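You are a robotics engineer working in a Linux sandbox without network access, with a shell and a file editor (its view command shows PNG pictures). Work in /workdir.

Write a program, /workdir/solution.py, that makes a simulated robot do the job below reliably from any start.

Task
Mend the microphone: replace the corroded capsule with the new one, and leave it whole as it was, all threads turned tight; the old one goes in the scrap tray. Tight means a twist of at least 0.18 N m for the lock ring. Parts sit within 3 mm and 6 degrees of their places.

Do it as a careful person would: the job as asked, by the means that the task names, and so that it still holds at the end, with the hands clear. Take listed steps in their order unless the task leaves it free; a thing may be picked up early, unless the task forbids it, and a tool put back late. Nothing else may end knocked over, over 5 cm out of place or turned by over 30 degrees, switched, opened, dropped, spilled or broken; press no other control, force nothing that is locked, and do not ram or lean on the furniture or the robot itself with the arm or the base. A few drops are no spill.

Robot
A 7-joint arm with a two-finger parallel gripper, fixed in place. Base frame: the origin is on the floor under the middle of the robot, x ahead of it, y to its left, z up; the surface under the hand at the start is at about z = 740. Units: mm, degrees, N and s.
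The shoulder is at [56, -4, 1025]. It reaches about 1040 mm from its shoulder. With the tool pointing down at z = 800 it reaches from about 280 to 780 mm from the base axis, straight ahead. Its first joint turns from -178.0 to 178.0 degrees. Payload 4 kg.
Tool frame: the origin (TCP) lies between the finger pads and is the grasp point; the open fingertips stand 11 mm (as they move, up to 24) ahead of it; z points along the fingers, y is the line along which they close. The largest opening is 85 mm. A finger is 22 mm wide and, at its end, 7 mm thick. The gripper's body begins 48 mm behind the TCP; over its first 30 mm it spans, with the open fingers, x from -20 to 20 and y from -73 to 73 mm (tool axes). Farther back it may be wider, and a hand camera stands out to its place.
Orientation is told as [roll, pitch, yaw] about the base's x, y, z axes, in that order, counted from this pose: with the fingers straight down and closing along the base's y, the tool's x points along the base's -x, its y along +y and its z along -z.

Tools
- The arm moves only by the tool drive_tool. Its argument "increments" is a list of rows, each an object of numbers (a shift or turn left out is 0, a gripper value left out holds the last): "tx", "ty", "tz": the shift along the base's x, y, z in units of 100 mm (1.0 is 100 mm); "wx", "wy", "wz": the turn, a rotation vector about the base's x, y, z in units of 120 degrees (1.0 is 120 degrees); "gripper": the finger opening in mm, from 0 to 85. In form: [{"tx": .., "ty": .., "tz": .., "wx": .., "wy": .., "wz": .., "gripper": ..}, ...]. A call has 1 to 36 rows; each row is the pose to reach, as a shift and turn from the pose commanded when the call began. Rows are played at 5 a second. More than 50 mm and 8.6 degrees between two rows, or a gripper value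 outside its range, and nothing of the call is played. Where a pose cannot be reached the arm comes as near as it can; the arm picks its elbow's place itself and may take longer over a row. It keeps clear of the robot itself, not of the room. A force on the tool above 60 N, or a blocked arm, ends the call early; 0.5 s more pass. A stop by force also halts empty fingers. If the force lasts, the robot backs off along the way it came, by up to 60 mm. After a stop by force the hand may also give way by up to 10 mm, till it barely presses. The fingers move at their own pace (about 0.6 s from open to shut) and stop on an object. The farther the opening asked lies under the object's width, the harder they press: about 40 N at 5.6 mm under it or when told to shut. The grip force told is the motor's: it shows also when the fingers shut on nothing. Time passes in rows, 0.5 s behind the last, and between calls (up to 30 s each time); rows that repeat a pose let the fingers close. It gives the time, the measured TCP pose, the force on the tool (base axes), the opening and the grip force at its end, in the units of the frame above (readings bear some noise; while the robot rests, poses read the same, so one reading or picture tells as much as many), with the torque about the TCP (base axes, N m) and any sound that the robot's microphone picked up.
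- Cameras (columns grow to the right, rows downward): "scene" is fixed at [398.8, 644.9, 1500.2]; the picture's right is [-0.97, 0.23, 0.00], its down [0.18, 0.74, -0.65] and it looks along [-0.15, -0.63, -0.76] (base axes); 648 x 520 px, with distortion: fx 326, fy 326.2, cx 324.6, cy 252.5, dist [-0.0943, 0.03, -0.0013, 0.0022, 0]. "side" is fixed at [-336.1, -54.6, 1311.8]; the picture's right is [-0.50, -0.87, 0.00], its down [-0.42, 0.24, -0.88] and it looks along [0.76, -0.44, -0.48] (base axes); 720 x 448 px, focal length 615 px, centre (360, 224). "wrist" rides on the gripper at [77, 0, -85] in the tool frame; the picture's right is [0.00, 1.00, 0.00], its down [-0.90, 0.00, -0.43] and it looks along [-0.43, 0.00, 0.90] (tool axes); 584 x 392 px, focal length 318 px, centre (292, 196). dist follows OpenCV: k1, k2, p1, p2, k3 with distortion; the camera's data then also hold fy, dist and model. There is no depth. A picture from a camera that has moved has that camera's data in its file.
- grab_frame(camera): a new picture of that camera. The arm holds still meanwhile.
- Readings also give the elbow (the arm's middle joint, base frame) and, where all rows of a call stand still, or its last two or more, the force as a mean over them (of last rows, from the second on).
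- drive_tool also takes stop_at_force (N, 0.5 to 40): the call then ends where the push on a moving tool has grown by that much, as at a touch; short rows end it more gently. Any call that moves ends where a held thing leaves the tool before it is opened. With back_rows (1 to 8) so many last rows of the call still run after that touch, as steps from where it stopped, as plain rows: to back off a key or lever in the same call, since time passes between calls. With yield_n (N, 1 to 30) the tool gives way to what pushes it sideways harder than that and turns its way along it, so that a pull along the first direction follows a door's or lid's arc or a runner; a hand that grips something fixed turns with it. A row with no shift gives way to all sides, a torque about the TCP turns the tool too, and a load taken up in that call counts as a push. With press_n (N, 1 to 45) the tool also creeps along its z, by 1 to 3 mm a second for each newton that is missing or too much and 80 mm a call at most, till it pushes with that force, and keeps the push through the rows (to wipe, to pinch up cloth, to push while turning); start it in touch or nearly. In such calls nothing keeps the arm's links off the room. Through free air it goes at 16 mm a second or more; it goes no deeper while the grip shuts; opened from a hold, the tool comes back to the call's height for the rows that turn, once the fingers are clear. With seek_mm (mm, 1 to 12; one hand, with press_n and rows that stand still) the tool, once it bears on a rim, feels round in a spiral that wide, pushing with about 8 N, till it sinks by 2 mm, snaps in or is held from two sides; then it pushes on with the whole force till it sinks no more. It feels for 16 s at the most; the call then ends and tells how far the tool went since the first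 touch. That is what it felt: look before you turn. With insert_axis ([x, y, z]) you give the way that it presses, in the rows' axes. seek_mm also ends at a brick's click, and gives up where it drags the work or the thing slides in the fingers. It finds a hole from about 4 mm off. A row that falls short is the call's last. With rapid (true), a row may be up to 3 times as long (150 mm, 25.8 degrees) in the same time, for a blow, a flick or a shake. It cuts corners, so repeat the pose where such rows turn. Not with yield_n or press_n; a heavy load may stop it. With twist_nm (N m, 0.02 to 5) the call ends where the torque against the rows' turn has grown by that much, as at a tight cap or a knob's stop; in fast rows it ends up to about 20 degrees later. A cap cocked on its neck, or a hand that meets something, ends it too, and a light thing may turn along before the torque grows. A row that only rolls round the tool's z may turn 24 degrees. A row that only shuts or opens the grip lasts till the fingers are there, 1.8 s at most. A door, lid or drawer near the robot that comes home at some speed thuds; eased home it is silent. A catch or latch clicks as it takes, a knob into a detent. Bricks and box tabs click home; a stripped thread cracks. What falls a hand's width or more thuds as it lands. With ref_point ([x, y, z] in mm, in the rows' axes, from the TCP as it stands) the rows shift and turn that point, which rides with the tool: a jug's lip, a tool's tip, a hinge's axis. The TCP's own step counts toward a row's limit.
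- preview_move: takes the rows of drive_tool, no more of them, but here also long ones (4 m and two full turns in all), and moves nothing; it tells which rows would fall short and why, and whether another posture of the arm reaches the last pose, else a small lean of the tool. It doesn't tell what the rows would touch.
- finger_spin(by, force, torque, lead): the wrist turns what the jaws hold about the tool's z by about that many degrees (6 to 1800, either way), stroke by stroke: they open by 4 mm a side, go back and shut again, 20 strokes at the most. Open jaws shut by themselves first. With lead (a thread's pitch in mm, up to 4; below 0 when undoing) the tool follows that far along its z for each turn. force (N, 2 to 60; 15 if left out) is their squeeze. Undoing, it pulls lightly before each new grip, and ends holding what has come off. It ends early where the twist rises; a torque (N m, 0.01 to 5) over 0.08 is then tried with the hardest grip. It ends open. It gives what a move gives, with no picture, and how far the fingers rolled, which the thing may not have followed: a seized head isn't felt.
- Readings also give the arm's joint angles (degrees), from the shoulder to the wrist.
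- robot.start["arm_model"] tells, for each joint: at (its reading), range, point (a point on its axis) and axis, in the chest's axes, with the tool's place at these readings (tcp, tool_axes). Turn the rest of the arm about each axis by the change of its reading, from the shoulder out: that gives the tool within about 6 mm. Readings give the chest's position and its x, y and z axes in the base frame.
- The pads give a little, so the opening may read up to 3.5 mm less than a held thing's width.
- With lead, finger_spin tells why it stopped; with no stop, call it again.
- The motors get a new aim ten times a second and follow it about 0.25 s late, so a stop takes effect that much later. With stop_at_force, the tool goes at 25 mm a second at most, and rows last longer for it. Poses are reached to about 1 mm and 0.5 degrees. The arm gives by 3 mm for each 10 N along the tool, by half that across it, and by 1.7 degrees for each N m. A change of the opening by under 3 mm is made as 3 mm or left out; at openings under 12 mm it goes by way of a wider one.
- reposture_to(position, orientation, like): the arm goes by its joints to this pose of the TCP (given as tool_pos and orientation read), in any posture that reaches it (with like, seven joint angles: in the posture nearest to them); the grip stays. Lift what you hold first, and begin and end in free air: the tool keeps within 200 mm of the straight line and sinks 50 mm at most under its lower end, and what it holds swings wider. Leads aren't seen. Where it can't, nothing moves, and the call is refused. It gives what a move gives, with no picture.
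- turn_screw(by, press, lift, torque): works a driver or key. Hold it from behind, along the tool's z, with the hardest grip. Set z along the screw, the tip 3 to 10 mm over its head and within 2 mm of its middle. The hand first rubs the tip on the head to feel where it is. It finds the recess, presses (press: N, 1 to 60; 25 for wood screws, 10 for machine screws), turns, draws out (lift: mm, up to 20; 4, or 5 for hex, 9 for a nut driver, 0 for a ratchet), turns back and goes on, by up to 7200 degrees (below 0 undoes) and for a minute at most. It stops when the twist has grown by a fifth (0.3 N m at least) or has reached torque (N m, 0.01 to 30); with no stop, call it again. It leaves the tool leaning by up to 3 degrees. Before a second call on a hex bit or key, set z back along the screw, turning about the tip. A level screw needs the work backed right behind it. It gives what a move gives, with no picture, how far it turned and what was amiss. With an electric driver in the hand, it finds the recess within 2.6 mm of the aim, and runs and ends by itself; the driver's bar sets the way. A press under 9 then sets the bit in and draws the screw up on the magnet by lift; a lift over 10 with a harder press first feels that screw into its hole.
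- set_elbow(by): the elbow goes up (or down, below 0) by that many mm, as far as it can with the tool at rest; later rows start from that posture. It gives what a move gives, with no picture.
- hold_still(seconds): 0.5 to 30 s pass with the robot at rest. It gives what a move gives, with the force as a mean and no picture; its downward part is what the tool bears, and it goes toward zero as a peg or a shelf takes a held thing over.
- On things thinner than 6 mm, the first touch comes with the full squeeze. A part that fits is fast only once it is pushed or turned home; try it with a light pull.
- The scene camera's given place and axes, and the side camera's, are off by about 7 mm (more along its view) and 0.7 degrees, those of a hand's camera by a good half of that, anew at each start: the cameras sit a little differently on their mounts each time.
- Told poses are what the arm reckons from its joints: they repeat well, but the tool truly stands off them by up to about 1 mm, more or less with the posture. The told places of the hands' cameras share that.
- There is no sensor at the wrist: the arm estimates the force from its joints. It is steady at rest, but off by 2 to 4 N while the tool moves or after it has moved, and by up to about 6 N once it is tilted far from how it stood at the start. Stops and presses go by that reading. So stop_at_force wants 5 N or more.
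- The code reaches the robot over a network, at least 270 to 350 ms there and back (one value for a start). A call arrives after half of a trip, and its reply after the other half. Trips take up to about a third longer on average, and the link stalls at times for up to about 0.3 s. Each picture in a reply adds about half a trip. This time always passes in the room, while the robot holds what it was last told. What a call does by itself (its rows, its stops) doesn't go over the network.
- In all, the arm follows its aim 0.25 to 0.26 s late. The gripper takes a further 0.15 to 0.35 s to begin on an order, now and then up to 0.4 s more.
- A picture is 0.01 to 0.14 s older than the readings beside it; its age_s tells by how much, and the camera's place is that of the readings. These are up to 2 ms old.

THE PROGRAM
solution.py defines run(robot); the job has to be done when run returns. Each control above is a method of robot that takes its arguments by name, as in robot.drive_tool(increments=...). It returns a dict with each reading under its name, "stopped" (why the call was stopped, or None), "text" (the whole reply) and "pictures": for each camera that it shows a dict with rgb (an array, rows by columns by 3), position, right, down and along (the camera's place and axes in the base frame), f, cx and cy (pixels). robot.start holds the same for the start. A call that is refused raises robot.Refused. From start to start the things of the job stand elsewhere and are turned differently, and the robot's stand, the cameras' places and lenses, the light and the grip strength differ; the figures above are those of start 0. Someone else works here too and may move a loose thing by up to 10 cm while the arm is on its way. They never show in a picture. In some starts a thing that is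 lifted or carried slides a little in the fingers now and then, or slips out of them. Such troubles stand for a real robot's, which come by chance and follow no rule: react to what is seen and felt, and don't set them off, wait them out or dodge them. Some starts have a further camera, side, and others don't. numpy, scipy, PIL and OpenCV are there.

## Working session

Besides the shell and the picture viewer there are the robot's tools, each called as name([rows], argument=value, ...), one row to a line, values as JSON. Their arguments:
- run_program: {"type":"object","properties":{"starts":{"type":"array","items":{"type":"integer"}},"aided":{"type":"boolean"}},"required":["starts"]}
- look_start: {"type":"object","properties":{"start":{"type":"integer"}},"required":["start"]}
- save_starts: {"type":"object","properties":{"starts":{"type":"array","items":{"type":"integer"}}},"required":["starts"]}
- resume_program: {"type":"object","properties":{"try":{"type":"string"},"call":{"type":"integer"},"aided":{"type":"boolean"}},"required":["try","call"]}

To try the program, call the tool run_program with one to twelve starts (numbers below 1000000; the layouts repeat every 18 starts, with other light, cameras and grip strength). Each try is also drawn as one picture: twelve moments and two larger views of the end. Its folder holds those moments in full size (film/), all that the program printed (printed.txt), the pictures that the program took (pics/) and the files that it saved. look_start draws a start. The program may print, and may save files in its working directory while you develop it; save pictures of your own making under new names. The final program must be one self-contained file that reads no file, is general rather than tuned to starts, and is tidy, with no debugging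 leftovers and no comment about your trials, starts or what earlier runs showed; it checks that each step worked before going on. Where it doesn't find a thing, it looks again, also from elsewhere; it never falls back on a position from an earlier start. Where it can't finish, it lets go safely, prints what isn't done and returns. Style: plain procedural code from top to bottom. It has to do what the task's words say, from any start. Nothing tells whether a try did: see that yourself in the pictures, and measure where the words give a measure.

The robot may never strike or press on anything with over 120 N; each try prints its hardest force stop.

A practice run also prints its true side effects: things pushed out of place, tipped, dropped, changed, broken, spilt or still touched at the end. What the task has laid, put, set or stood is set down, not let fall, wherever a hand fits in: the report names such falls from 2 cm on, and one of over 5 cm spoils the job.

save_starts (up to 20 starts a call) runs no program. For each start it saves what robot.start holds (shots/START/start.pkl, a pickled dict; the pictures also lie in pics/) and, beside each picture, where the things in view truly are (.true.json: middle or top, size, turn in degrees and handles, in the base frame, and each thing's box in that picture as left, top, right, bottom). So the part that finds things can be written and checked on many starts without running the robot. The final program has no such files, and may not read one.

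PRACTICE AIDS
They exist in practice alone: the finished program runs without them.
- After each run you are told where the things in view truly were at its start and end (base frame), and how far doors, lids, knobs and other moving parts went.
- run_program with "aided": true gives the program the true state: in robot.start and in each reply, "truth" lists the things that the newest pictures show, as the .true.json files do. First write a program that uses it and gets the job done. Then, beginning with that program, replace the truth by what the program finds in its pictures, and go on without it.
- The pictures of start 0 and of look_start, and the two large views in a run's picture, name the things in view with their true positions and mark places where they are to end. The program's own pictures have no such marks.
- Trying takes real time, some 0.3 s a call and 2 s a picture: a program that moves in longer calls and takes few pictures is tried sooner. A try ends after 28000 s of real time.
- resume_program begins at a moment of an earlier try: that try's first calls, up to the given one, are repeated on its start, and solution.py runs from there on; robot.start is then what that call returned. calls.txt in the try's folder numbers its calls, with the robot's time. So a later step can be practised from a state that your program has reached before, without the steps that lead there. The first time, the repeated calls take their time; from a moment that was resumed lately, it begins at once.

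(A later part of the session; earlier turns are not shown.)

```bash
cd /workdir && ls src && cat src/a*.py src/b*.py
```

```text
a_base.py
b_see.py
c_find.py
d_move.py
e_job.py
"""Mend the microphone: swap its corroded capsule for the new one and close it up again.

Everything is found with the wrist camera, by fitting outlines of simple solids to the edges in
its pictures. A pose is a pair (position, rotation matrix); lengths are mm, angles degrees.
"""
import cv2
import numpy as np
from scipy import ndimage
from scipy.optimize import least_squares
from scipy.spatial.transform import Rotation

TABLE = 740.0
CRUISE = 945.0          # tool height at which held parts pass over the microphone
CELL, CELLS = 2.5, 400  # the map of the bench
UP = np.array([0.0, 0.0, 1.0])

state = {}   # the robot and its last reading, what the hand holds, the lens correction, the map
places = {}  # the things that stand on the bench, each with its last seen pose or None
fitted = []  # the parts that are on the microphone, the outermost last
fallen = []  # the parts that have fallen and may rest in any way


class Slipped(Exception):
    """The held thing has left the fingers."""


# ---------------------------------------------------------------- geometry

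def rot(axis, degrees):
    return Rotation.from_euler(axis, degrees, degrees=True).as_matrix()


def turn_by(vector):
    return Rotation.from_rotvec(vector, degrees=True).as_matrix()


def turn_of(matrix):
    return Rotation.from_matrix(matrix).as_rotvec(degrees=True)


def wrap(degrees):
    return (degrees + 180) % 360 - 180


def heading(vector):
    return np.degrees(np.arctan2(vector[1], vector[0]))


def toward(azimuth):
    return rot('z', azimuth)[:, 0]


def at_height(point, z):
    return np.array([point[0], point[1], z])


def upright(point, yaw=0.0):
    return np.array(point, float), rot('z', yaw)


def placed(points, pose):
    return points @ pose[1].T + pose[0]


def compose(outer, inner):
    return placed(inner[0], outer), outer[1] @ inner[1]


def inverse(pose):
    return -pose[0] @ pose[1], pose[1].T


def raised(pose, by):
    return pose[0] + by * UP, pose[1]


def nudged(pose, step):
    """Shift a pose, turn it about the outer axes, and turn it about its own."""
    return pose[0] + step[:3], turn_by(step[3:6]) @ pose[1] @ turn_by(step[6:9])


def distance(pose, other):
    return np.linalg.norm(pose[0] - other[0])


def hand(azimuth, lean=0.0):
    """Fingers down and camera toward the azimuth; a lean swings the fingers to the camera's side."""
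    return rot('z', azimuth) @ np.diag([1.0, -1.0, -1.0]) @ rot('y', lean)


# ---------------------------------------------------------------- shapes

def lathe(*circles):
    angles = np.linspace(0, 2 * np.pi, 48, endpoint=False)
    return np.vstack([np.c_[r * np.cos(angles), r * np.sin(angles), np.full(48, z)] for r, z in circles])


def box(xs, ys, zs):
    return np.array([(x, y, z) for x in xs for y in ys for z in zs], float)


def lifted(model, by):
    return [(points + by * UP, tone) for points, tone in model]


# A model is a list of convex parts, each with the colour change expected across its outline.
# ANY accepts every change; a part with None only hides others. Flat parts are marks on an end.
ANY, DARK = (0, 0, 0), (-0.4, -0.4, -0.4)
RED, YELLOW, BLUE, WOOD, BLACK = (1, -0.5, -0.5), (0.5, 0.5, -1), (-1, 0, 0.7), (1, 0, -0.7), (0.3, 0, -1)
MAT_HALVES = (188, 205)
MAT = [(box((-1, 1), (-1, 1), (0,)) * (*MAT_HALVES, 0), BLUE)]
STAND = [(lathe((64.8, 0), (64.8, 10.3)), BLACK), (lathe((25, 10), (25, 80)), None)]
FOAM = [(lathe((28.6, -26), (28.6, 15.6), (17.5, 31)), RED), (lathe((21, -26)), ANY)]
RING = [(lathe((28.3, -8), (28.3, 8)), DARK), (lathe((21.3, 8)), ANY), (lathe((25, -8)), ANY),
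        (lathe((21.3, -0.1)), ANY)]
BASKET = [(lathe((24.3, -30), (24.3, -28.5)), ANY), (lathe((20.5, -28), (20.5, 23.5), (17.8, 30)), ANY),
          (lathe((19.5, -30)), DARK)]
CAPSULE = [(lathe((16.1, -5.9), (16.1, 5.9))[:, [0, 2, 1]], ANY), (lathe((11.7, -24), (11.7, -17.5)), DARK)]
SOCKET = [(lathe((1.9, 85)) + [x, 0, 0], DARK) for x in (-5, 5)]
HOLDER = [(box((-30, 30), (-30, 30), (0, 18)), None), (box((-30, 30), (-30, 30), (18,)), WOOD),
          (lathe((8, 18)), DARK)]
TRAY = [(box((-55, 55), (-45, 45), (0, 22)), None), (box((-55, 55), (-45, 45), (22,)), YELLOW)]

# For each thing: its model, its colour, and the outer and inner radius and the height of that colour.
THINGS = {
    'microphone': (STAND, (60, 56, 53), 62, 0, 10),
    'foam': (FOAM, (185, 78, 60), 27, 0, 40),
    'ring': (RING, (58, 55, 55), 33, 24, 9),
    'basket': (BASKET, (160, 152, 140), 21, 0, 40),
    'holder': (HOLDER, (180, 132, 88), 30, 0, 18),
    'tray': (TRAY, (205, 162, 59), 48, 0, 12),
    'new capsule': (CAPSULE, (130, 92, 22), 15, 0, 13),
    'old capsule': (CAPSULE, (85, 90, 68), 15, 0, 13),
}

# For each part: the height of its middle on the microphone, how far above that it is clear of what it
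# fits over, how far above its middle it is gripped, its width there and across, and the opening asked.
SEAT = {'old capsule': 110, 'new capsule': 110, 'basket': 110, 'ring': 80, 'foam': 120}
ENTRY = {'old capsule': 10, 'new capsule': 10, 'basket': 47, 'ring': 68, 'foam': 46}
GRIP = {'old capsule': 10, 'new capsule': 10, 'basket': 16, 'ring': 16, 'foam': 6}
WIDTH = {'old capsule': 12, 'new capsule': 12, 'basket': 41, 'ring': 57, 'foam': 57}
ACROSS = {'old capsule': 33, 'new capsule': 33, 'basket': 41, 'ring': 57, 'foam': 57}
SQUEEZE = {'old capsule': 0, 'new capsule': 0, 'basket': 0, 'ring': 0, 'foam': 50}

# The tilt of a part's axis and the height of its middle when it stands, lies, or stands on its head.
# A capsule stands in the holder only.
RESTS = {
    'old capsule': ((0, 42), (100, 9)),
    'new capsule': ((0, 42), (100, 9)),
    'basket': ((0, 30), (94, 22.2), (180, 30)),
    'ring': ((0, 8), (90, 28.3), (180, 8)),
    'foam': ((0, 26), (90, 28.6), (180, 31)),
}
STANDS, LIES, ON_ITS_HEAD = range(3)

# Ways to take a lying capsule from above: across its disc, across its foot, or lengthwise. For each the
# turn of the hand, its shift from the disc's middle, with x toward the pins, and the width that it meets.
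STEEP_GRIPS = [(turn, along * toward(turn), 33) for turn, along in
               ((0, 0), (0, -6), (0, 6), (15, 0), (-15, 0), (15, -6), (-15, -6), (30, -6), (-30, -6))]
STEEP_GRIPS += [(0, (26, 0, 0), 24), (90, (8.6, 0, 0), 50)]

# How far a fit may go: three shifts, three turns about outer axes, three about the thing's own.
SLIDING = (8, 8, 0, 0, 0, 0, 0, 0, 0)
TURNING = (6, 6, 0, 0, 0, 10, 0, 0, 0)
LYING = (4, 4, 0, 0, 0, 10, 2, 0, 0)


def shown_when_fitted(name):
    return {'basket': BASKET[1:2], 'foam': FOAM[:1], 'ring': RING[:2]}.get(name, CAPSULE)


def model_of(name):
    """A thing's model, with what it carries just now."""
    if name != 'microphone':
        return THINGS[name][0]
    if not fitted:
        return STAND + SOCKET
    top = 'basket' if fitted[-1] == 'ring' else fitted[-1]
    collar = [(lathe((29, 72), (29, 88)), None)] if 'ring' in fitted else []
    return STAND + collar + lifted(shown_when_fitted(top), SEAT[top])


def rest_of(pose):
    return STANDS if pose[1][2, 2] > 0.7 else LIES if pose[1][2, 2] > -0.7 else ON_ITS_HEAD


def resting(name, rest, spot, yaw):
    tilt, height = RESTS[name][rest]
    return at_height(spot, TABLE + height), rot('xz', (tilt, yaw))


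def slack_of(name, pose):
    if rest_of(pose) == LIES or 'capsule' in name:
        return LYING
    keyed = name in ('holder', 'tray') or name == 'microphone' and 'basket' not in fitted
    return TURNING if keyed else SLIDING


def fingertip(gap):
    """How far the fingertips stand ahead of the grasp point."""
    return np.interp(gap, [12, 33, 42, 58, 72, 85], [23.8, 23, 22, 19.1, 15.7, 11])


def finger_parts(gap):
    tip, half = fingertip(gap), gap / 2
    finger = np.vstack([box((-11, 11), (half, half + 7), (tip,)), box((-12, 12), (half, half + 13), (tip - 40,))])
    link = np.vstack([box((-14, 14), (half + 3, half + 20), (tip - 38,)), box((-20, 20), (12, 58 + gap / 5.3), (-48, -62))])
    return [finger, link, finger * [1, -1, 1], link * [1, -1, 1]]


def hand_points(gap):
    """Points all over the fingers, the knuckles, the camera and the wrist, in the tool's frame."""
    parts = finger_parts(gap) + [box((-20, 20), (-70, 70), (-60, -95)), box((60, 102), (-18, 18), (-76, -115)),
                                 box((30, 87), (-48, 48), (-136, -175))]
    shares = np.linspace(0, 1, 8)[:, None, None, None]
    points = [(part[:, None] + shares * (part - part[:, None])).reshape(-1, 3) for part in parts]
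    points += [lathe((48, z))[::3] for z in range(-78, -370, -18)]
    return np.unique(np.vstack(points).round(), axis=0)


# ---------------------------------------------------------------- pictures

def project(view, points, lens=None):
    lens = state['lens'] if lens is None else lens
    local = ((points - view['position']) @ view['axes'] - lens[:3]) @ turn_by(lens[3:])
    return local[..., :2] / np.maximum(local[..., 2:], 1.0) * view['f'] + view['centre']


def sample(image, pixels):
    pixels = np.clip(pixels, -10, 5000).astype(np.float32)
    return cv2.remap(image, pixels[..., 0], pixels[..., 1], cv2.INTER_LINEAR, borderMode=cv2.BORDER_REPLICATE)


def disc(radius):
    return cv2.getStructuringElement(cv2.MORPH_ELLIPSE, (2 * radius + 1, 2 * radius + 1))


def silhouette(view, parts, pose, margin):
    mask = np.zeros(view['image'].shape[:2], np.uint8)
    for points in parts:
        pixels = np.clip(project(view, placed(points, pose)), -5000, 5000)
        cv2.fillConvexPoly(mask, cv2.convexHull(pixels.round().astype(np.int32)), 1)
    return cv2.dilate(mask, disc(margin))


def make_view(picture, tool, gap):
    view = {'image': cv2.GaussianBlur(picture['rgb'].astype(np.float32), (0, 0), 0.7), 'tool': tool,
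            'position': np.array(picture['position']), 'f': picture['f'],
            'axes': np.c_[picture['right'], picture['down'], picture['along']],
            'centre': np.array([picture['cx'], picture['cy']]) - 0.5}
    hidden = silhouette(view, finger_parts(gap), tool, 4)
    hidden[:4] = hidden[-4:] = hidden[:, :4] = hidden[:, -4:] = 1
    view['fingers'] = hidden.astype(np.float32)
    if state['held']:
        hidden |= silhouette(view, [points for points, _ in model_of(state['held'])], compose(tool, state['hold']), 10)
    view['hidden'] = hidden.astype(np.float32)
    return view


def look():
    picture = state['robot'].grab_frame(camera='wrist')['pictures']['wrist']
    return make_view(picture, tool_pose(), state['reading']['finger_gap'])


def outline(view, model, pose):
    """Visible points on the model's outline: in its own frame, as pixels, their normals, their tones."""
    hulls = []
    for k, (points, tone) in enumerate(model):
        world = placed(points, pose)
        sight, flat = view['position'] - world.mean(0), not np.ptp(points[:, 2])
        if flat and np.copysign(1, points[0, 2]) * sight @ pose[1][:, 2] < 0.12 * np.linalg.norm(sight):
            continue
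        pixels = project(view, world)
        order = cv2.convexHull(pixels.astype(np.float32), returnPoints=False)[:, 0]
        depth = -k if flat else np.linalg.norm(sight)
        sides = np.roll(pixels[order], -1, 0) - pixels[order]
        lengths = np.linalg.norm(sides, axis=1) + 1e-9
        hulls.append((depth, points[order], pixels[order], sides[:, ::-1] * [1, -1] / lengths[:, None], lengths, tone))
    found = [np.zeros((0, 10))]
    for depth, points, _, normals, lengths, tone in hulls:
        if tone is None:
            continue
        ends = np.cumsum(lengths)
        way = np.linspace(0, ends[-1], int(np.clip(ends[-1] / 4, 16, 160)), endpoint=False) + 0.5
        k = np.minimum(np.searchsorted(ends, way), len(ends) - 1)
        spots = points[k] + (1 - (ends[k] - way) / lengths[k])[:, None] * (np.roll(points, -1, 0) - points)[k]
        pixels = project(view, placed(spots, pose))
        visible = sample(view['hidden'], pixels[None])[0] == 0
        for other_depth, _, corners, outward, _, _ in hulls:
            if other_depth < depth:
                visible &= (pixels @ outward.T - (corners * outward).sum(1)).max(1) > 2
        found.append(np.c_[spots, pixels, normals[k], np.tile(tone, (len(k), 1))][visible])
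    return np.split(np.vstack(found), [3, 5, 7], axis=1)


def edge_strength(change, tones):
    return np.where(tones.any(-1), (change * tones).sum(-1), 0.6 * np.linalg.norm(change, axis=-1))


def edges(view, pixels, normals, tones, reach):
    """For each outline point the offset to the best edge within reach, and a weight from 0 to 1."""
    steps = np.arange(-reach - 1.5, reach + 1.6, 0.5)
    line = pixels[:, None] + steps[:, None] * normals[:, None]
    sideways = normals[:, None, ::-1] * [1, -1]
    colours = sum(sample(view['image'], line + k * sideways) for k in (-1.3, 0, 1.3)) / 3
    strength = edge_strength(colours[:, :-4] - colours[:, 4:], tones[:, None])
    steps = steps[2:-2]
    peaks = (strength[:, 1:-1] >= strength[:, :-2]) & (strength[:, 1:-1] >= strength[:, 2:])
    k = np.argmax(peaks * strength[:, 1:-1] * np.exp(-0.7 * (steps[1:-1] / reach) ** 2), 1) + 1
    before, best, after = (strength[np.arange(len(k)), k + d] for d in (-1, 0, 1))
    offsets = steps[k] + 0.5 * np.clip((after - before) / np.maximum(2 * (2 * best - before - after), 1e-6), -1, 1)
    return offsets, np.clip(best / 12 - 0.2, 0, 1) * (best >= before) * (best >= after)


def match(views, model, pose, reach):
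    matches = []
    for view in views:
        spots, pixels, normals, tones = outline(view, model, pose)
        if len(spots):
            matches.append((view, spots, pixels, normals) + edges(view, pixels, normals, tones, reach))
    return matches


def agreement(views, model, pose, tolerance=1.5):
    """The share of the model's outline that lies on edges."""
    scores = [weights * np.exp(-(offsets / tolerance) ** 2) for *_, offsets, weights in match(views, model, pose, 2 * tolerance)]
    return sum(s.sum() for s in scores) / (sum(len(s) for s in scores) + 5)


def best_shift(views, model, pose, reach):
    """Slide a pose over the bench to where its outline meets the most edges; give a score and that pose."""
    steps = np.arange(-reach, reach + 1, 2.5)
    shifts = box(steps, steps, (0,))
    total, count = np.zeros(len(shifts)), 5
    for view in views:
        spots, _, normals, tones = outline(view, model, pose)
        if len(spots):
            pixels = project(view, placed(spots, pose) + shifts[:, None])
            change = sample(view['image'], pixels - 1.7 * normals) - sample(view['image'], pixels + 1.7 * normals)
            total += np.clip(edge_strength(change, tones) / 25, 0, 1).sum(1)
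            count += len(spots)
    return total.max() / count, (pose[0] + shifts[total.argmax()], pose[1])


def fit(views, model, pose, slack, reaches=(6, 4, 2.5, 2.5), lens_slack=(0,) * 6):
    """Move the pose, and the lens if it has slack, until the outline lies on the edges."""
    scale, lens = np.r_[slack, lens_slack], state['lens']
    free = (np.eye(15) * scale)[scale > 0]
    x = np.zeros(len(free))

    def misses(x):
        step = x @ free
        trial = nudged(pose, step)
        return np.concatenate([x] + [
            weights * (((project(view, placed(spots, trial), lens + step[9:]) - pixels) * normals).sum(1) - offsets)
            for view, spots, pixels, normals, offsets, weights in matches])

    for reach in reaches:
        matches = match(views, model, nudged(pose, x @ free), reach)
        x = least_squares(misses, x, loss='cauchy', f_scale=reach / 4, max_nfev=12).x
        state['lens'] = lens + (x @ free)[9:]
    pose = nudged(pose, x @ free)
    return pose, agreement(views, model, pose)
```

```bash
cd /workdir && cat src/c*.py src/d*.py
```

```text
# ---------------------------------------------------------------- finding things

def tint(colours):
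    """Log colour as warmth, redness and brightness."""
    r, g, b = np.moveaxis(np.log(np.asarray(colours, np.float32) + 6), -1, 0)
    return np.stack([r - b, r - g, g], -1)


def centre_map(point):
    ticks = (np.arange(CELLS) - CELLS / 2) * CELL
    state['grid'] = np.stack(np.broadcast_arrays(ticks[:, None], ticks[None], 0.0), -1) + at_height(point, TABLE)


def cell_of(points):
    cells = np.round((points[..., :2] - state['grid'][0, 0, :2]) / CELL).astype(int)
    return tuple(np.moveaxis(np.clip(cells, 0, CELLS - 1), -1, 0))


def around(pose, radius):
    return np.linalg.norm(state['grid'] - at_height(pose[0], TABLE), axis=-1) < radius


def laid_flat(view, image, height):
    """An image that belongs to the view, thrown onto the map at a height; and where that is in sight."""
    pixels = project(view, state['grid'] + height * UP)
    return sample(image, pixels), sample(view['hidden'], pixels) == 0


def roughness(view):
    logs = np.log(view['image'].mean(2) + 10)
    fine = np.minimum(abs(logs - cv2.GaussianBlur(logs, (0, 0), 2)), 0.05)
    return np.minimum(cv2.GaussianBlur(fine, (0, 0), 3) / 0.025, 1) ** 2


def patches(views, name, within=True):
    """The spots on the map that look most like a round patch of a thing's colour, and of mesh for the basket."""
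    _, colour, radius, inner, height = THINGS[name]
    total, count = np.zeros((2, CELLS, CELLS), np.float32)
    for view in views:
        spread = [0.25, 0.13, 0.7 if name == 'basket' else 0.5]
        likeness = np.exp(-0.5 * (((tint(view['image']) - tint(colour)) / spread) ** 2).sum(-1))
        flat, seen = laid_flat(view, np.float32(likeness * (roughness(view) if name == 'basket' else 1)), height)
        total += flat * seen
        count += seen
    ticks = np.arange(-(3 * radius // CELL), 3 * radius // CELL + 1) * CELL
    apart = np.hypot(ticks[:, None], ticks) - inner
    core, around = (np.exp(-0.5 * (apart / (share * (radius - inner))) ** 2) for share in (0.55, 1.1))
    score = cv2.filter2D(total / (count + 0.3), -1, np.float32(core / core.sum() - around / around.sum()))
    score *= within & state['vacant'] & (score == ndimage.maximum_filter(score, int(radius / CELL)))
    best = np.argsort(-score, axis=None)[:8]
    return list(state['grid'].reshape(-1, 3)[best[score.flat[best] > 0.2 * score.max()]])


def resting_poses(name, spot):
    """The ways in which a thing may rest at a spot."""
    if name not in RESTS:
        return [upright(spot, yaw) for yaw in range(0, 1 if name == 'microphone' else 180, 10)]
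    poses = [resting(name, LIES, spot, yaw) for yaw in range(0, 360, 12)]
    if 'capsule' not in name:
        return [resting(name, STANDS, spot, 0)] + ([resting(name, ON_ITS_HEAD, spot, 0)] + poses) * (name in fallen)
    if name == 'new capsule' and places['holder'] and distance(upright(at_height(spot, TABLE)), places['holder']) < 20:
        return poses + [resting(name, STANDS, spot, yaw) for yaw in range(0, 180, 12)]
    return poses


def search(views, name, spots):
    """The pose in which a thing rests near one of the spots, or None."""
    model, best, quality = model_of(name), None, 0.48
    if name == 'new capsule' and places['holder']:
        spots = spots + [places['holder'][0]]
    for spot in spots:
        reach = 7.5 if 'capsule' in name else 25
        guesses = [best_shift(views, model, pose, reach) for pose in resting_poses(name, spot)]
        for _, pose in sorted(guesses, key=lambda guess: -guess[0])[:6 if name in fallen else 3]:
            pose, found = fit(views, model, pose, slack_of(name, pose), (6, 4, 2.5))
            if found > quality:
                best, quality = pose, found
    return best


def find_mat(views):
    """The pose of the blue mat under the microphone, with its x pointing away from the robot."""
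    warmth = np.full((CELLS, CELLS), np.inf, np.float32)
    for view in views:
        flat, seen = laid_flat(view, cv2.GaussianBlur(tint(view['image'])[..., 0], (0, 0), 1.5), 0)
        warmth[seen] = np.minimum(warmth, flat)[seen]
    middle = state['grid'][CELLS // 2, CELLS // 2]
    apart = np.linalg.norm(state['grid'] - middle, axis=-1)
    usual = np.percentile(warmth[abs(apart - 100) < 25], 25)
    blue = np.where(warmth < np.inf, np.clip((usual + 0.1 - warmth) / 0.05, -1, 1), 0).astype(np.float32)
    choices = []
    for yaw in outward(middle) + np.arange(-60, 61, 4):
        outside = (abs(placed(state['grid'], inverse(upright(middle, yaw)))[..., :2]) - MAT_HALVES).max(-1)
        score = cv2.filter2D(blue, -1, np.float32(-np.sign(outside) * (outside < 30)), borderType=cv2.BORDER_CONSTANT)
        score[apart > 260] = 0
        choices.append((score.max(), upright(state['grid'].reshape(-1, 3)[score.argmax()], yaw)))
    return fit(views, MAT, max(choices, key=lambda choice: choice[0])[1], TURNING, (10, 6, 4, 2.5))[0]


def off_mat(points):
    """How far points lie outside the mat; below zero on it."""
    return (abs(placed(points, inverse(state['mat']))[..., :2]) - MAT_HALVES).max(-1)


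def bare_ground(view):
    """The pixels that show bare mat or bench: smooth areas that reach the mat or its sides, and shadows on the bench."""
    logs = cv2.GaussianBlur(np.log(view['image'] + 10), (0, 0), 1.0)
    slope = np.hypot(*(np.linalg.norm(cv2.Sobel(logs, -1, *d) / 8, axis=2) for d in ((1, 0), (0, 1))))
    deep, wide = MAT_HALVES
    seeds = silhouette(view, [box((-deep, deep - 10), (-wide - 20, wide + 20), (0,))], state['mat'], 0) > view['hidden']
    limit = 2.2 * np.median(slope[seeds]) + 0.012 if seeds.any() else 0
    labels, count = ndimage.label(cv2.erode(np.uint8((slope < limit) & (view['hidden'] == 0)), np.ones((3, 3))))
    tints, ground, bench = tint(cv2.GaussianBlur(view['image'], (0, 0), 1.2)), np.zeros(count + 1, bool), []
    for label in np.flatnonzero(np.bincount(labels[seeds], minlength=1)[1:] > 120) + 1:
        usual = np.median(tints[labels == label], 0)
        ground[label] = -0.4 < usual[0] < 0.42 and usual[2] > np.median(tints[seeds, 2]) - 0.45
        bench += [usual] * int(ground[label])
    mask = cv2.dilate(np.uint8(ground[labels]), disc(4))
    if bench:
        shaded = (abs(tints - max(bench, key=lambda usual: usual[0]) + [0, 0, 0.6]) < [0.045, 0.04, 0.6]).all(-1)
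        mask |= cv2.dilate(cv2.erode(np.uint8(shaded), disc(2)), disc(3))
    return cv2.morphologyEx(mask, cv2.MORPH_CLOSE, disc(3))


def map_clutter(views):
    """How high unknown things may stand: all space is taken but that through which ground was seen.

    Only broad things beside the mat are taken to be tall, and cards lean back behind it.
    """
    masks = []
    for view in views:
        mask = bare_ground(view)
        for name, pose in places.items():
            if pose:
                mask |= silhouette(view, [points for points, _ in model_of(name)], pose, 6)
        masks.append(mask.astype(np.float32))
    heights = np.zeros((CELLS, CELLS))
    for height in range(6, 80, 8):
        free = np.zeros((CELLS, CELLS), bool)
        for view, mask in zip(views, masks):
            flat, seen = laid_flat(view, mask, height)
            free |= seen & (flat > 0.5)
        heights[~ndimage.binary_closing(free, border_value=1)] = height + 8 if height < 78 else np.inf
    deep, wide = MAT_HALVES
    back, side, _ = np.moveaxis(placed(state['grid'], inverse(state['mat'])), -1, 0)
    leaning = 1.5 * (back - deep)
    broad = cv2.dilate(cv2.erode(np.uint8(heights > 70), disc(14)), disc(20))
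    highest = np.where(off_mat(state['grid']) < 5, 18, np.maximum(leaning, np.where(broad, 84, 60)) * (back > -deep))
    card = np.maximum(leaning, 0) * (abs(side) < wide + 15)
    state['clutter'] = np.where(card > 0, card, np.minimum(heights, highest))


def free_room(but, with_clutter=True):
    """For each height, in steps of 5, the distance from each cell to what stands there; below zero inside it."""
    heights = state['clutter'] * with_clutter
    solids = [placed(points, pose) for name, pose in places.items() if pose and name not in but for points, _ in model_of(name)]
    for points in solids:
        mask = np.zeros((CELLS, CELLS), np.uint8)
        cv2.fillConvexPoly(mask, cv2.convexHull(np.stack(cell_of(points)[::-1], -1).astype(np.int32)), 1)
        heights = np.maximum(heights, mask * (points[:, 2].max() - TABLE + 2))
    layers = [np.uint8(heights > level) for level in range(0, 330, 5)]
    return CELL * np.array([cv2.distanceTransform(1 - taken, cv2.DIST_L2, 5).clip(0, 99)
                            - cv2.distanceTransform(taken, cv2.DIST_L2, 5).clip(0, 99) for taken in layers])


def clearance(room, points, pose):
    world = placed(points, pose)
    levels = np.clip((world[:, 2] - TABLE) // 5, 0, len(room) - 1).astype(int)
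    return room[(levels,) + cell_of(world)].min()


# ---------------------------------------------------------------- moving

def tool_pose():
    reading = state['reading']
    return np.array(reading['tool_pos'], float), rot('xyz', reading['orientation']) @ hand(180)


def measure_arm(start):
    joints = np.array(start['arm_model']['point'], float)
    state['shoulder'] = at_height(joints[0], joints[1, 2]) @ np.array(start['chest axes']) + start['chest position']
    state['links'] = [np.linalg.norm(a - b) for a, b in
                      ((joints[1], joints[3]), (joints[3], joints[5]), (joints[5], start['arm_model']['tcp']))]


def outward(point):
    """The azimuth in which the arm points to get there."""
    return heading(point - state['shoulder'])


def wrist_of(tool):
    return tool[0] - state['links'][2] * tool[1][:, 2] - state['shoulder']


def swing_and_azimuth(rotation):
    """Split a tool's rotation into a lean and the camera's azimuth without that lean."""
    axis = np.cross(-UP, rotation[:, 2])
    swing = axis * np.degrees(np.arccos(np.clip(-rotation[2, 2], -1, 1))) / (np.linalg.norm(axis) + 1e-12)
    return swing, heading(turn_by(-swing) @ rotation[:, 0])


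def twist_of(tool):
    """How far the camera is turned from pointing away from the robot."""
    return wrap(swing_and_azimuth(tool[1])[1] - outward(tool[0]))


def comfortable(tool):
    """Whether the arm, elbow up, takes this pose well inside the ranges of its joints."""
    upper, lower, _ = state['links']
    wrist = wrist_of(tool)
    span = np.linalg.norm(wrist)
    if not 290 < span < upper + lower - 20 or np.hypot(*wrist[:2]) < 220:
        return False
    rise = np.arcsin(wrist[2] / span) - np.arccos((span ** 2 + lower ** 2 - upper ** 2) / (2 * span * lower))
    forearm = np.cos(rise) * toward(heading(wrist)) + np.sin(rise) * UP
    hinge = np.cross(tool[1][:, 2], forearm)
    bend = np.degrees(np.arccos(forearm @ tool[1][:, 2]))
    roll = np.degrees(np.arctan2(-hinge @ tool[1][:, 0], hinge @ tool[1][:, 1]))
    twist = twist_of(tool)
    return 22 < bend < 108 and max(abs(roll), abs(twist)) < 163 and abs(roll - twist) < 100


def eased(tool):
    """The pose with the fingers swung outward as far as the arm needs to reach it."""
    point, rotation = tool
    for _ in range(100):
        if np.linalg.norm(wrist_of((point, rotation))) < sum(state['links'][:2]) - 16:
            break
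        rotation = turn_by(0.5 * toward(outward(point) - 90)) @ rotation
    return point, rotation


def note(reading, aim=None):
    """Keep a reading, and with it the commanded pose as the mean of what the last readings tell of it."""
    state['reading'] = reading
    state['snapped'] |= 'snap' in reading['text']
    now = tool_pose()
    if aim is None or distance(aim, now) > 2.5:
        state['aim'], state['calls'] = now, 1
    else:
        state['calls'] += 1
        share = 1 / min(state['calls'], 8)
        state['aim'] = aim[0] + share * (now[0] - aim[0]), turn_by(share * turn_of(now[1] @ aim[1].T)) @ aim[1]
    return reading


def gripping():
    return state['reading']['finger_gap'] > 4 and state['reading']['finger_force'] > 1.2


def drive(poses, gap=None, origin=None, **options):
    """Play poses as rows, each a step from the commanded pose."""
    point, rotation = origin or state['aim']
    rows = []
    for to, turned in poses:
        steps = np.r_[(to - point) / 100, turn_of(turned @ rotation.T) / 120]
        rows.append(dict(zip(('tx', 'ty', 'tz', 'wx', 'wy', 'wz'), steps.tolist())))
        if gap is not None:
            rows[-1]['gripper'] = float(gap)
    reading = state['robot'].drive_tool(increments=rows, **options)
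    note(reading, None if reading['stopped'] or 'press_n' in options else poses[-1])
    if state['held'] and ('left the tool' in (reading['stopped'] or '') or not gripping()):
        note(state['robot'].hold_still(seconds=1), state['aim'])
        if not gripping():
            raise Slipped
    return reading


def move(goal, step=30.0, turn_step=7.0, **options):
    """A short, straight move."""
    point, rotation = state['aim']
    shift, turn = goal[0] - point, turn_of(goal[1] @ rotation.T)
    count = int(np.clip(np.ceil(max(np.linalg.norm(shift) / step, np.linalg.norm(turn) / turn_step)), 1, 36))
    return drive([(point + share * shift, turn_by(share * turn) @ rotation)
                  for share in np.arange(1, count + 1) / count], **options)


def rise(by, **options):
    return move(raised(state['aim'], by), **options)


def roll(by, **options):
    return move((state['aim'][0], rot('z', by) @ state['aim'][1]), **options)


def set_gap(gap):
    return drive([state['aim']] * 3, gap)


def travel(goal, gap=None):
    """Go up, across with the hand upright and the wrist turning within its range, and down to the goal."""
    start = state['aim']
    swing, last_swing = swing_and_azimuth(start[1])[0], swing_and_azimuth(goal[1])[0]
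    joint = state['reading']['joint angles'][6]
    first = np.r_[start[0], swing, joint + wrap(twist_of(start) - joint)]
    last = np.r_[goal[0], last_swing, twist_of(goal)]
    stops = [first, last]
    if np.linalg.norm(last[:2] - first[:2]) > 20 or np.linalg.norm(last[3:] - first[3:]) > 15:
        above, over = (np.r_[stop[:2], max(stop[2], CRUISE), stop[3:]] for stop in stops)
        level = np.r_[1, 1, 1, 0, 0, 0, 1] if np.linalg.norm(last_swing - swing) > 30 or abs(last[6] - first[6]) > 60 else 1
        stops = [first, above, above * level, over * level, over, last]
    poses, (stride, turn) = [start], (22, 5) if state['held'] else (40, 8)
    for stop, following in zip(stops, stops[1:]):
        way = np.linspace(stop, following, int(np.linalg.norm((following - stop) * ([0.2] * 3 + [1] * 4))) + 2)
        way = [eased((at[:3], turn_by(at[3:6]) @ hand(outward(at[:3]) + at[6]))) for at in way]
        for here, ahead in zip(way, way[1:]):
            if distance(ahead, poses[-1]) > stride or np.linalg.norm(turn_of(ahead[1] @ poses[-1][1].T)) > turn:
                poses.append(here)
        poses.append(way[-1])
    for done in range(0, len(poses) - 1, 20):
        stopped = drive(poses[done + 1:done + 21], gap, poses[done])['stopped']
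        if stopped and 'left the tool' in stopped:
            return travel(goal, gap)
        if stopped:
            raise RuntimeError('the arm was stopped on its way: ' + stopped)


def descend(goal, beyond=0.0):
    """Feel down to the goal, and slowly beyond it, passing brief jolts; tell how far above it the tool ends."""
    touched = np.inf
    for _ in range(6):
        slow = beyond and state['aim'][0][2] - goal[0][2] < 9
        stopped = move(raised(goal, -beyond if slow else 6 * (beyond > 0)), 2 if slow else 30, stop_at_force=7)['stopped']
        above = tool_pose()[0][2] - goal[0][2]
        if stopped and (above < 2 or touched - above < 1) or not stopped and (slow or not beyond):
            break
        touched = above if stopped else touched
    return above
```

```bash
cd /workdir && cat src/e*.py
```

```text
# ---------------------------------------------------------------- keeping track of the bench

def look_from(point, azimuth, lean=0.0):
    travel((point, hand(azimuth, lean)))
    return look()


def overview(pose, spread=1.0):
    """High pictures of the bench around a pose whose x points away from the robot."""
    spots = [(-90, -210 * spread, 360), (40, 0, 360), (-110, 150 * spread, 360)]
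    if (state['aim'][0] - pose[0]) @ pose[1][:, 1] > 0:
        spots.reverse()
    return [look_from(placed(np.array(spot), pose), heading(pose[1][:, 0]), 25) for spot in spots]


def find_microphone():
    """Look along the bench for the microphone, and learn from it how the camera sits on the hand."""
    first, model, lens_slack = outward(state['aim'][0]), model_of('microphone'), (4, 4, 4, 0.5, 0.5, 0.5)
    for turn in (0, 30, -30, 60, -60, 95, -95, 130, -130):
        state['lens'] = np.zeros(6)
        azimuth = np.clip(first + turn, -160, 160)
        view = look_from(at_height(state['shoulder'] + 430 * toward(azimuth), TABLE + 400), azimuth, 25)
        centre_map(view['position'])
        pose = search([view], 'microphone', patches([view], 'microphone'))
        if not pose:
            continue
        azimuth = outward(pose[0])
        views = overview(upright(pose[0], azimuth))
        pose, quality = fit(views, model, pose, SLIDING, (12, 7, 4, 2.5), lens_slack)
        if quality < 0.55:
            continue
        state['lens'] = np.zeros(6)
        near = [look_from(pose[0] + height * UP + aside * toward(azimuth + twist + 90), azimuth + twist, lean)
                for twist, height, aside, lean in ((0, 220, 0, 25), (45, 280, 70, 0), (135, 205, 0, 0),
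                                                   (-45, 205, 0, 0), (-135, 280, -70, 0))]
        pose, quality = fit(near, model, pose, SLIDING, (14, 8, 4, 2.5), lens_slack)
        if quality > 0.7:
            places['microphone'] = pose
            centre_map(pose[0])
            state['mat'] = find_mat(views)
            centre_map(state['mat'][0])
            return
    raise RuntimeError('the microphone was not found')


def survey(spread=1.0, within=True):
    """Find every thing anew and map what stands around."""
    views = state['views'] = overview(state['mat'], spread)
    within &= off_mat(state['grid']) < 160 * max(spread, 1)
    for name, pose in places.items():
        if not pose or fit(views, model_of(name), pose, slack_of(name, pose), (4, 2.5))[1] < 0.5:
            places[name] = search(views, name, patches(views, name, within)) or pose
    map_clutter(views)


def refit(views, name):
    """Bring a thing's pose up to date; tell whether it is still about where it was."""
    pose, model, least = places[name], model_of(name), 0.5
    if name == 'microphone':
        pose, quality = fit(views, STAND, pose, SLIDING)
        least = 0 if quality > 0.6 else least
        if 'basket' not in fitted:
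            pose = max((upright(pose[0], yaw) for yaw in range(0, 180, 6)),
                       key=lambda pose: agreement(views, model[2:], pose, 2))
    elif name in fallen:
        pose = search(views, name, [pose[0]]) or pose
    pose, quality = fit(views, model, pose, slack_of(name, pose), (9, 5, 2.5, 2.5))
    if quality < least or np.hypot(*(pose[0] - places[name][0])[:2]) > 10:
        return False
    places[name] = pose
    return True


def look_at(name, both_sides):
    spot = places[name][0]
    top = max(points[:, 2].max() for points, _ in model_of(name))
    height = TABLE + top + 42 if name == 'microphone' and not state['held'] else CRUISE
    side = 90 if state['reading']['joint angles'][6] > 0 else -90
    twists = (side, -side) if both_sides else (0,)
    return [look_from(at_height(spot, height), outward(spot) + twist) for twist in twists]


def locate(name, both_sides=False):
    """Measure a thing's pose from just above it. If it is not where it was, search near by, then all over."""
    unseen = np.ones((CELLS, CELLS), bool)
    for spread in (0, 0, 0, 1.0, 0, 1.7, 0, 0.3, 0, 1.0, 0, 0):
        if places[name]:
            views = look_at(name, both_sides or name in fallen)
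            if refit(views, name):
                return views
            found = search(views, name, patches(views, name, unseen & around(places[name], 150)))
            if not found and both_sides:
                unseen &= ~around(places[name], 40)
            places[name] = found or (None if both_sides else places[name])
        if spread and not places[name]:
            survey(spread, unseen.copy())
        both_sides = True
    raise RuntimeError(f'the {name} was not found')


def spots_on_mat(margin, spacing):
    spots = state['grid'][::spacing, ::spacing].reshape(-1, 3)
    return spots[off_mat(spots) < -margin]


def workable(tool):
    return comfortable(tool) and comfortable(raised(tool, 50))


def best_of(choices, lack):
    """The choice with the highest score, which comes first in it; the next best each time the way was blocked."""
    if not choices:
        raise RuntimeError(lack)
    return sorted(choices, key=lambda choice: -choice[0])[state['blocked'] % len(choices)]


# ---------------------------------------------------------------- holding things

def close_on(name, pose, tool, width):
    """Go down around a thing and grip it; on a miss, open and go back up."""
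    opening = state['reading']['finger_gap']
    move(raised(tool, state['aim'][0][2] - tool[0][2]))
    if descend(tool) > 2.5:
        state['blocked'] += 1
    else:
        gap = set_gap(SQUEEZE[name])['finger_gap']
        if gripping() and (SQUEEZE[name] or width) - 4.5 < gap < width + 4.5:
            point, rotation = compose(inverse(state['aim']), pose)
            point[1] = (pose[0] - tool[0]) @ tool[1][:, 1]
            state.update(held=name, hold=(point, rotation), blocked=0)
            return True
        set_gap(opening)
    rise(50)
    return False


def pick_up(name, tool, opening, width):
    """Take a thing off the bench, after a last look from just above it."""
    was = places[name]
    travel(raised(tool, 45), opening)
    pose, quality = fit([look()], model_of(name), was, slack_of(name, was)[:6] + (0, 0, 0))
    tool = compose(pose, compose(inverse(was), tool))
    if quality < 0.4 or distance(pose, was) > 5 or not close_on(name, pose, tool, width):
        return False
    del places[name]
    return True


def holding_at(pose):
    """The tool's pose that gives the held thing this pose."""
    return compose(pose, inverse(state['hold']))


def measure_hold():
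    """See how the held thing sits between the fingers, in which it may have slid."""
    view, hold = look(), state['hold']
    point, rotation = view['tool']
    view.update(hidden=view['fingers'], position=(view['position'] - point) @ rotation, axes=rotation.T @ view['axes'])
    fits = [fit([view], model_of(state['held']), (hold[0] + shift, hold[1]), (2, 0.5, 2, 0, 3, 0, 0, 3, 0), (5, 2.5))
            for shift in box((-5, 0, 5), (0,), (-7, -3.5, 0, 3.5, 7))]
    pose, quality = max(fits, key=lambda found: found[1] - distance(found[0], hold) / 150)
    if quality > 0.4 and distance(pose, hold) < 12:
        state['hold'] = pose


def let_go(opening):
    state['held'] = None
    set_gap(opening)
    rise(50)


def free_spot(name, rest):
    """The pose in which the held part is best put down: with room for the hand, also to take it aslant if it lies."""
    room, points, choices = free_room([name]), hand_points(opening_for(name)), []
    target = places['holder' if name == 'new capsule' else 'microphone']
    for spot in spots_on_mat(35, 8):
        space = clearance(room, lathe((40 if rest == LIES else 30, 2)), upright(spot))
        inward = placed(spot, inverse(state['mat']))[0] + MAT_HALVES[0]
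        poses = [resting(name, rest, spot, yaw) for yaw in range(0, 360, 10) if space > 3]
        later = [rest == STANDS or workable(slanted_grasp(name, pose)) for pose in poses]
        for k, pose in enumerate(poses):
            if later[k - 1] and later[k] and later[(k + 1) % 36] and workable(holding_at(pose)):
                tools = [holding_at(pose)] + ([slanted_grasp(name, pose)] if rest == LIES else [])
                margin = min([35, space + 5] + [clearance(room, points, tool) + 5 for tool in tools])
                cost = distance(pose, target) / 25 + abs(twist_of(tools[0])) / 60 - min(inward, 140) / 20
                choices.append((margin - cost, pose))
    return best_of(choices, f'there is no room for the {name}')[1]


def set_down(pose):
    """Lower the held part until it rests in this pose, and let go."""
    name, gap = state['held'], state['reading']['finger_gap']
    travel(raised(holding_at(pose), 30))
    descend(holding_at(pose), 10)
    places[name] = pose
    let_go(max(opening_for(name), gap + 10))


# ---------------------------------------------------------------- turning parts the right way up

def opening_for(name):
    return ACROSS[name] + (13 if 'capsule' in name else 22)


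def grip_point(name, rest, lean):
    """Where in the tool's frame to hold a part's middle so that the fingertips stay just off the bench."""
    height = RESTS[name][rest][1]
    aside = -6.5 * lean / 55 if height < 15 else 0
    depth = (height - 2.5 - (11 - abs(aside)) * np.sin(np.radians(abs(lean)))) / np.cos(np.radians(lean))
    return np.array([aside, 0, max(fingertip(ACROSS[name]) - depth, 0)])


def slanted_grasp(name, pose):
    """The tool's pose from which a quarter turn about the closing line brings a part nearer to standing."""
    rest, rests = rest_of(pose), RESTS[name]
    points = grip_point(name, rest, 55), grip_point(name, rest - 1, 55 - rests[rest][0] + rests[rest - 1][0])
    rotation = hand(heading(pose[1][:, 0]) + 90, 55)
    return pose[0] - rotation @ max(points, key=lambda point: point[2]), rotation


def steep_grasp(name):
    """The roomiest way to take a lying part from above: the tool's pose, the opening and the width."""
    room, solid_room, choices = free_room([name]), free_room([name], False), []
    middle, ahead = places[name][0], heading(places[name][1][:, 0]) + 90
    for turn, shift, width in STEEP_GRIPS if 'capsule' in name else [(0, (0, 0, 0), ACROSS[name])]:
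        ways = []
        for spare, side, lean in box((13, 7), (0, 180), range(-30, 31, 10)):
            points, rotation = hand_points(width + spare), hand(ahead + turn + side, lean)
            tool = middle + rot('z', ahead) @ shift - rotation @ grip_point(name, LIES, lean), rotation
            if workable(tool):
                tips = points[:, 2] > 0
                margin = min(clearance(room, points[tips], tool) + 6, clearance(room, points[~tips], tool), 16)
                margin += 4 * min(clearance(solid_room, points, tool) - 3, 0)
                cost = abs(lean) / 10 + abs(turn) / 10 + np.linalg.norm(shift) / 8 - spare / 6
                ways.append((margin - cost, tool, width + spare, width))
        choices += sorted(ways, key=lambda way: way[0])[-1:]
    return best_of(choices, f'the {name} lies out of reach')[1:]


def face_grasps(pose):
    """The two ways to take a standing capsule by its faces."""
    return [(pose[0] + GRIP['new capsule'] * UP, hand(heading(pose[1][:, 0]) + side)) for side in (0, 180)]


def put_in_holder():
    """Stand the held capsule in the holder, turned so that the hand has most room; else lay it down."""
    name, choices = state['held'], []
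    room, points = free_room([name]), hand_points(50)
    for yaw in range(0, 360, 10):
        pose = resting(name, STANDS, places['holder'][0], yaw)
        if workable(holding_at(pose)):
            later = max(clearance(room, points, tool) for tool in face_grasps(pose))
            choices.append((min(clearance(room, points, holding_at(pose)), 25) + min(later - 8, 0), pose))
    goal = best_of([choice for choice in choices if choice[0] > -15], 'there is no room at the holder')[1]
    travel(raised(holding_at(goal), 35))
    measure_hold()
    move(raised(holding_at(goal), 25))
    if descend(holding_at(goal), 8) < 5:
        places[name] = goal
        let_go(50)
    else:
        set_down(free_spot(name, LIES))


def stand_up(name):
    """Work toward a part standing the right way up, the capsule in its holder; tell whether it does."""
    close = locate(name, not places[name] or rest_of(places[name]) != STANDS)
    rest = rest_of(places[name])
    if rest == STANDS:
        return True
    map_clutter(close + state['views'])
    room, points, pose = free_room([name]), hand_points(opening_for(name)), places[name]
    poses = [pose] if rest == LIES else [(pose[0], rot('z', yaw) @ pose[1]) for yaw in range(0, 360, 10)]
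    ways = [(min(clearance(room, points, slanted_grasp(name, pose)), 30), pose)
            for pose in poses if workable(slanted_grasp(name, pose))]
    if rest == LIES and (not ways or ways[0][0] < 7 or state['blocked']):
        if pick_up(name, *steep_grasp(name)):
            set_down(free_spot(name, LIES))
        return False
    places[name] = best_of([way for way in ways if way[0] > -5], f'there is no room to turn the {name} over')[1]
    if name == 'new capsule':
        locate('holder')
    if pick_up(name, slanted_grasp(name, places[name]), opening_for(name), ACROSS[name]):
        if name == 'new capsule':
            put_in_holder()
        else:
            set_down(free_spot(name, rest - 1))
    return False


# ---------------------------------------------------------------- the parts of the microphone

def seat_of(name):
    point, rotation = raised(places['microphone'], SEAT[name])
    return point, rotation if 'capsule' in name else np.eye(3)


def least_twisted(tools):
    return min(tools, key=lambda tool: abs(twist_of(tool)))


def grip_fitted(name, above=0):
    """Grip a part that is on the microphone; tell whether that worked."""
    locate('microphone')
    pose = raised(seat_of(name), above)
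    tool = least_twisted(face_grasps(pose)) if 'capsule' in name else (pose[0] + GRIP[name] * UP, hand(outward(pose[0])))
    travel((at_height(tool[0], state['aim'][0][2]), tool[1]), min(WIDTH[name] + 24, 85))
    return close_on(name, pose, tool, WIDTH[name])


def lift_off(name):
    """Draw the held part straight up until it is clear of the microphone."""
    clear = raised(state['aim'], ENTRY[name] + 20)
    for _ in range(3):
        if not move(clear, stop_at_force=10)['stopped']:
            fitted.remove(name)
            return
    raise RuntimeError(f'the {name} does not come off')


def unscrew():
    """Loosen the ring while pressing the microphone onto the mat, then spin it off."""
    rise(-7)
    roll(60)
    rise(7)
    for _ in range(4):
        if 'come off' in (note(state['robot'].finger_spin(by=-1800, force=30, lead=-1))['stopped'] or ''):
            state['ring loose'] = True
            set_gap(0)
            return
    raise RuntimeError('the ring does not come off its thread')


def screw_tight():
    for _ in range(3):
        if note(state['robot'].finger_spin(by=900, force=20, lead=1, torque=0.25))['stopped']:
            set_gap(0)
            rise(-5)
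            tight = roll(-36, turn_step=1.5, twist_nm=0.3)['stopped']
            rise(3)
            if tight:
                return
    raise RuntimeError('the ring does not get tight')


def off_seat(name):
    """Look from two sides how far a part is from its seat."""
    views = locate('microphone', True)
    seat, model = seat_of(name), shown_when_fitted(name)
    pose, quality = fit(views, model, seat, (1, 1, 4, 2, 2, 0, 0, 0, 0), (12, 7, 4, 2.5))
    return distance(pose, seat), quality


def find_lost():
    """Find out where the part went that slipped out of the fingers: back onto the microphone, or to the bench."""
    name, state['held'] = state['held'], None
    spot = upright(at_height(state['aim'][0], TABLE))
    print(f'the {name} slipped out of the fingers')
    travel(raised(state['aim'], max(CRUISE - state['aim'][0][2], 20)))
    set_gap(85)
    fitted[:] = [part for part in fitted if part != name] + [name]
    if distance(spot, places['microphone']) < 20 and grip_fitted(name):
        let_go(opening_for(name))
        return
    fitted.remove(name)
    fallen.append(name)
    places[name], state['blocked'] = resting(name, LIES, spot[0], 0), 0
    locate(name, True)


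def take_off(name):
    if name in fitted:
        if not grip_fitted(name):
            return False
        pose = free_spot(name, STANDS)
        if name == 'ring' and not state['ring loose']:
            unscrew()
        lift_off(name)
        set_down(pose)
    return name not in fallen or stand_up(name)


def in_tray():
    views = locate('tray')
    inside = (abs(placed(state['grid'], inverse(places['tray']))[..., :2]) < [48, 38]).all(-1)
    flat, seen = laid_flat(views[0], tint(views[0]['image']), 14)
    return (inside & seen & (flat[..., 0] < 0.7)).sum() * CELL ** 2


def lay_in_tray(tilts, height):
    """Set the held capsule down in the tray so that it comes to lie along it."""
    gap = state['reading']['finger_gap']
    locate('tray')
    room, points, choices = free_room(['tray']), hand_points(gap + 28), []
    for side in (-90, 90):
        for tilt in tilts:
            rotation = places['tray'][1] @ rot('xz', (tilt, side))
            disc = places['tray'][0] - 22 * toward(heading(rotation[:, 2])) + 33 * rotation[:, 2]
            tool = eased(raised(holding_at((at_height(disc, TABLE + height), rotation)), 30))
            choices.append((min(clearance(room, points, raised(tool, -30)), 20) - abs(twist_of(tool)) / 20, tool))
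    tool = max(choices, key=lambda choice: choice[0])[1]
    travel(tool)
    descend(raised(tool, -30), 15)
    let_go(max(40, gap + 12))


def scrap(name):
    if name in fitted:
        if not grip_fitted(name):
            return False
        rise(25, step=2)
        lift_off(name)
        lay_in_tray((-12, 12), 37)
    if in_tray() > 200:
        places.pop(name, None)
        return True
    places.setdefault(name)
    map_clutter(locate(name, True) + state['views'])
    if pick_up(name, *steep_grasp(name)):
        lay_in_tray((100,), 13)
    return False


def hover(name):
    """Carry the held part to above its seat, and give the tool's pose that seats it."""
    for _ in range(3):
        seat = seat_of(name)
        tools = [holding_at((seat[0], rot('z', yaw) @ seat[1])) for yaw in range(0, 360, 180 if 'capsule' in name else 15)]
        tool = least_twisted(tools)
        travel(raised(tool, ENTRY[name] + 28))
        pose, quality = fit([look()], STAND, places['microphone'], SLIDING)
        if quality > 0.5 and distance(pose, places['microphone']) < 2.5:
            return tool
        locate('microphone', True)
    raise RuntimeError('the microphone does not stay where it was seen')


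def press_home(tool):
    """Set the held capsule's pins on the socket and press, harder each time; tell whether it snapped in."""
    state['snapped'] = False
    descend(raised(tool, 10), 14)
    for options in ({'press_n': 22}, {'press_n': 33}, {'press_n': 45}):
        if not state['snapped']:
            drive([state['aim']] * 10, **options)
    rise(state['reading']['ft_force'][2] / 2)
    return state['snapped']


def plug_in(name):
    if name not in fitted:
        locate('microphone', True)
        if not stand_up(name):
            return False
        room, points = free_room([name]), hand_points(32)
        tool = best_of([(min(clearance(room, points, tool), 15) - abs(twist_of(tool)) / 90, tool)
                        for tool in face_grasps(places[name]) if workable(tool)], 'the holder is out of reach')[1]
        if not pick_up(name, tool, 32, WIDTH[name]):
            return False
        tool = hover(name)
    elif grip_fitted(name):
        tool = state['aim']
    else:
        return False
    if not press_home(tool):
        rise(30)
        fitted[:] = []
        put_in_holder()
        return False
    fitted[:] = [name]
    let_go(40)
    off_seat(name)
    return True


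def put_back(name):
    opening = opening_for(name)
    if name not in fitted:
        if not stand_up(name):
            return False
        room, points, pose = free_room([name]), hand_points(opening), places[name]
        tools = [(pose[0] + GRIP[name] * UP, hand(outward(pose[0]) + twist)) for twist in (0, -45, 45, -90, 90, -135, 135)]
        tool = best_of([(min(clearance(room, points, tool), 15), tool) for tool in tools if workable(tool)],
                       f'the {name} is out of reach')[1]
        if not pick_up(name, tool, opening, WIDTH[name]):
            return False
        if descend(hover(name), 10) > 15:
            rise(ENTRY[name] + 20)
            set_down(free_spot(name, STANDS))
            return False
        fitted.append(name)
        let_go(opening)
    if name == 'ring':
        if not grip_fitted(name, 3):
            return False
        screw_tight()
        let_go(opening)
    off_seat(name)
    return True


# ---------------------------------------------------------------- the job

def attempt(step, name):
    """Repeat a step until it tells that it is done."""
    state['blocked'] = 0
    for _ in range(12):
        try:
            if step(name):
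                return
        except Slipped:
            find_lost()
    raise RuntimeError(f'the {name} could not be handled')


def begin(robot):
    state.update({'robot': robot, 'lens': np.zeros(6), 'held': None, 'vacant': True, 'snapped': False, 'ring loose': False})
    fallen.clear()
    places.clear()
    places.update(dict.fromkeys(('microphone', 'holder', 'tray', 'new capsule')))
    fitted[:] = ['old capsule', 'basket', 'ring', 'foam']
    note(robot.start)
    measure_arm(robot.start)


def run(robot):
    begin(robot)
    find_microphone()
    survey()
    attempt(stand_up, 'new capsule')
    survey()
    state['vacant'] = ~ndimage.binary_erosion(state['clutter'] > 0, disc(4))
    for name in ('foam', 'ring', 'basket'):
        attempt(take_off, name)
    attempt(scrap, 'old capsule')
    attempt(plug_in, 'new capsule')
    for name in ('basket', 'ring', 'foam'):
        attempt(put_back, name)
    rise(120)
```

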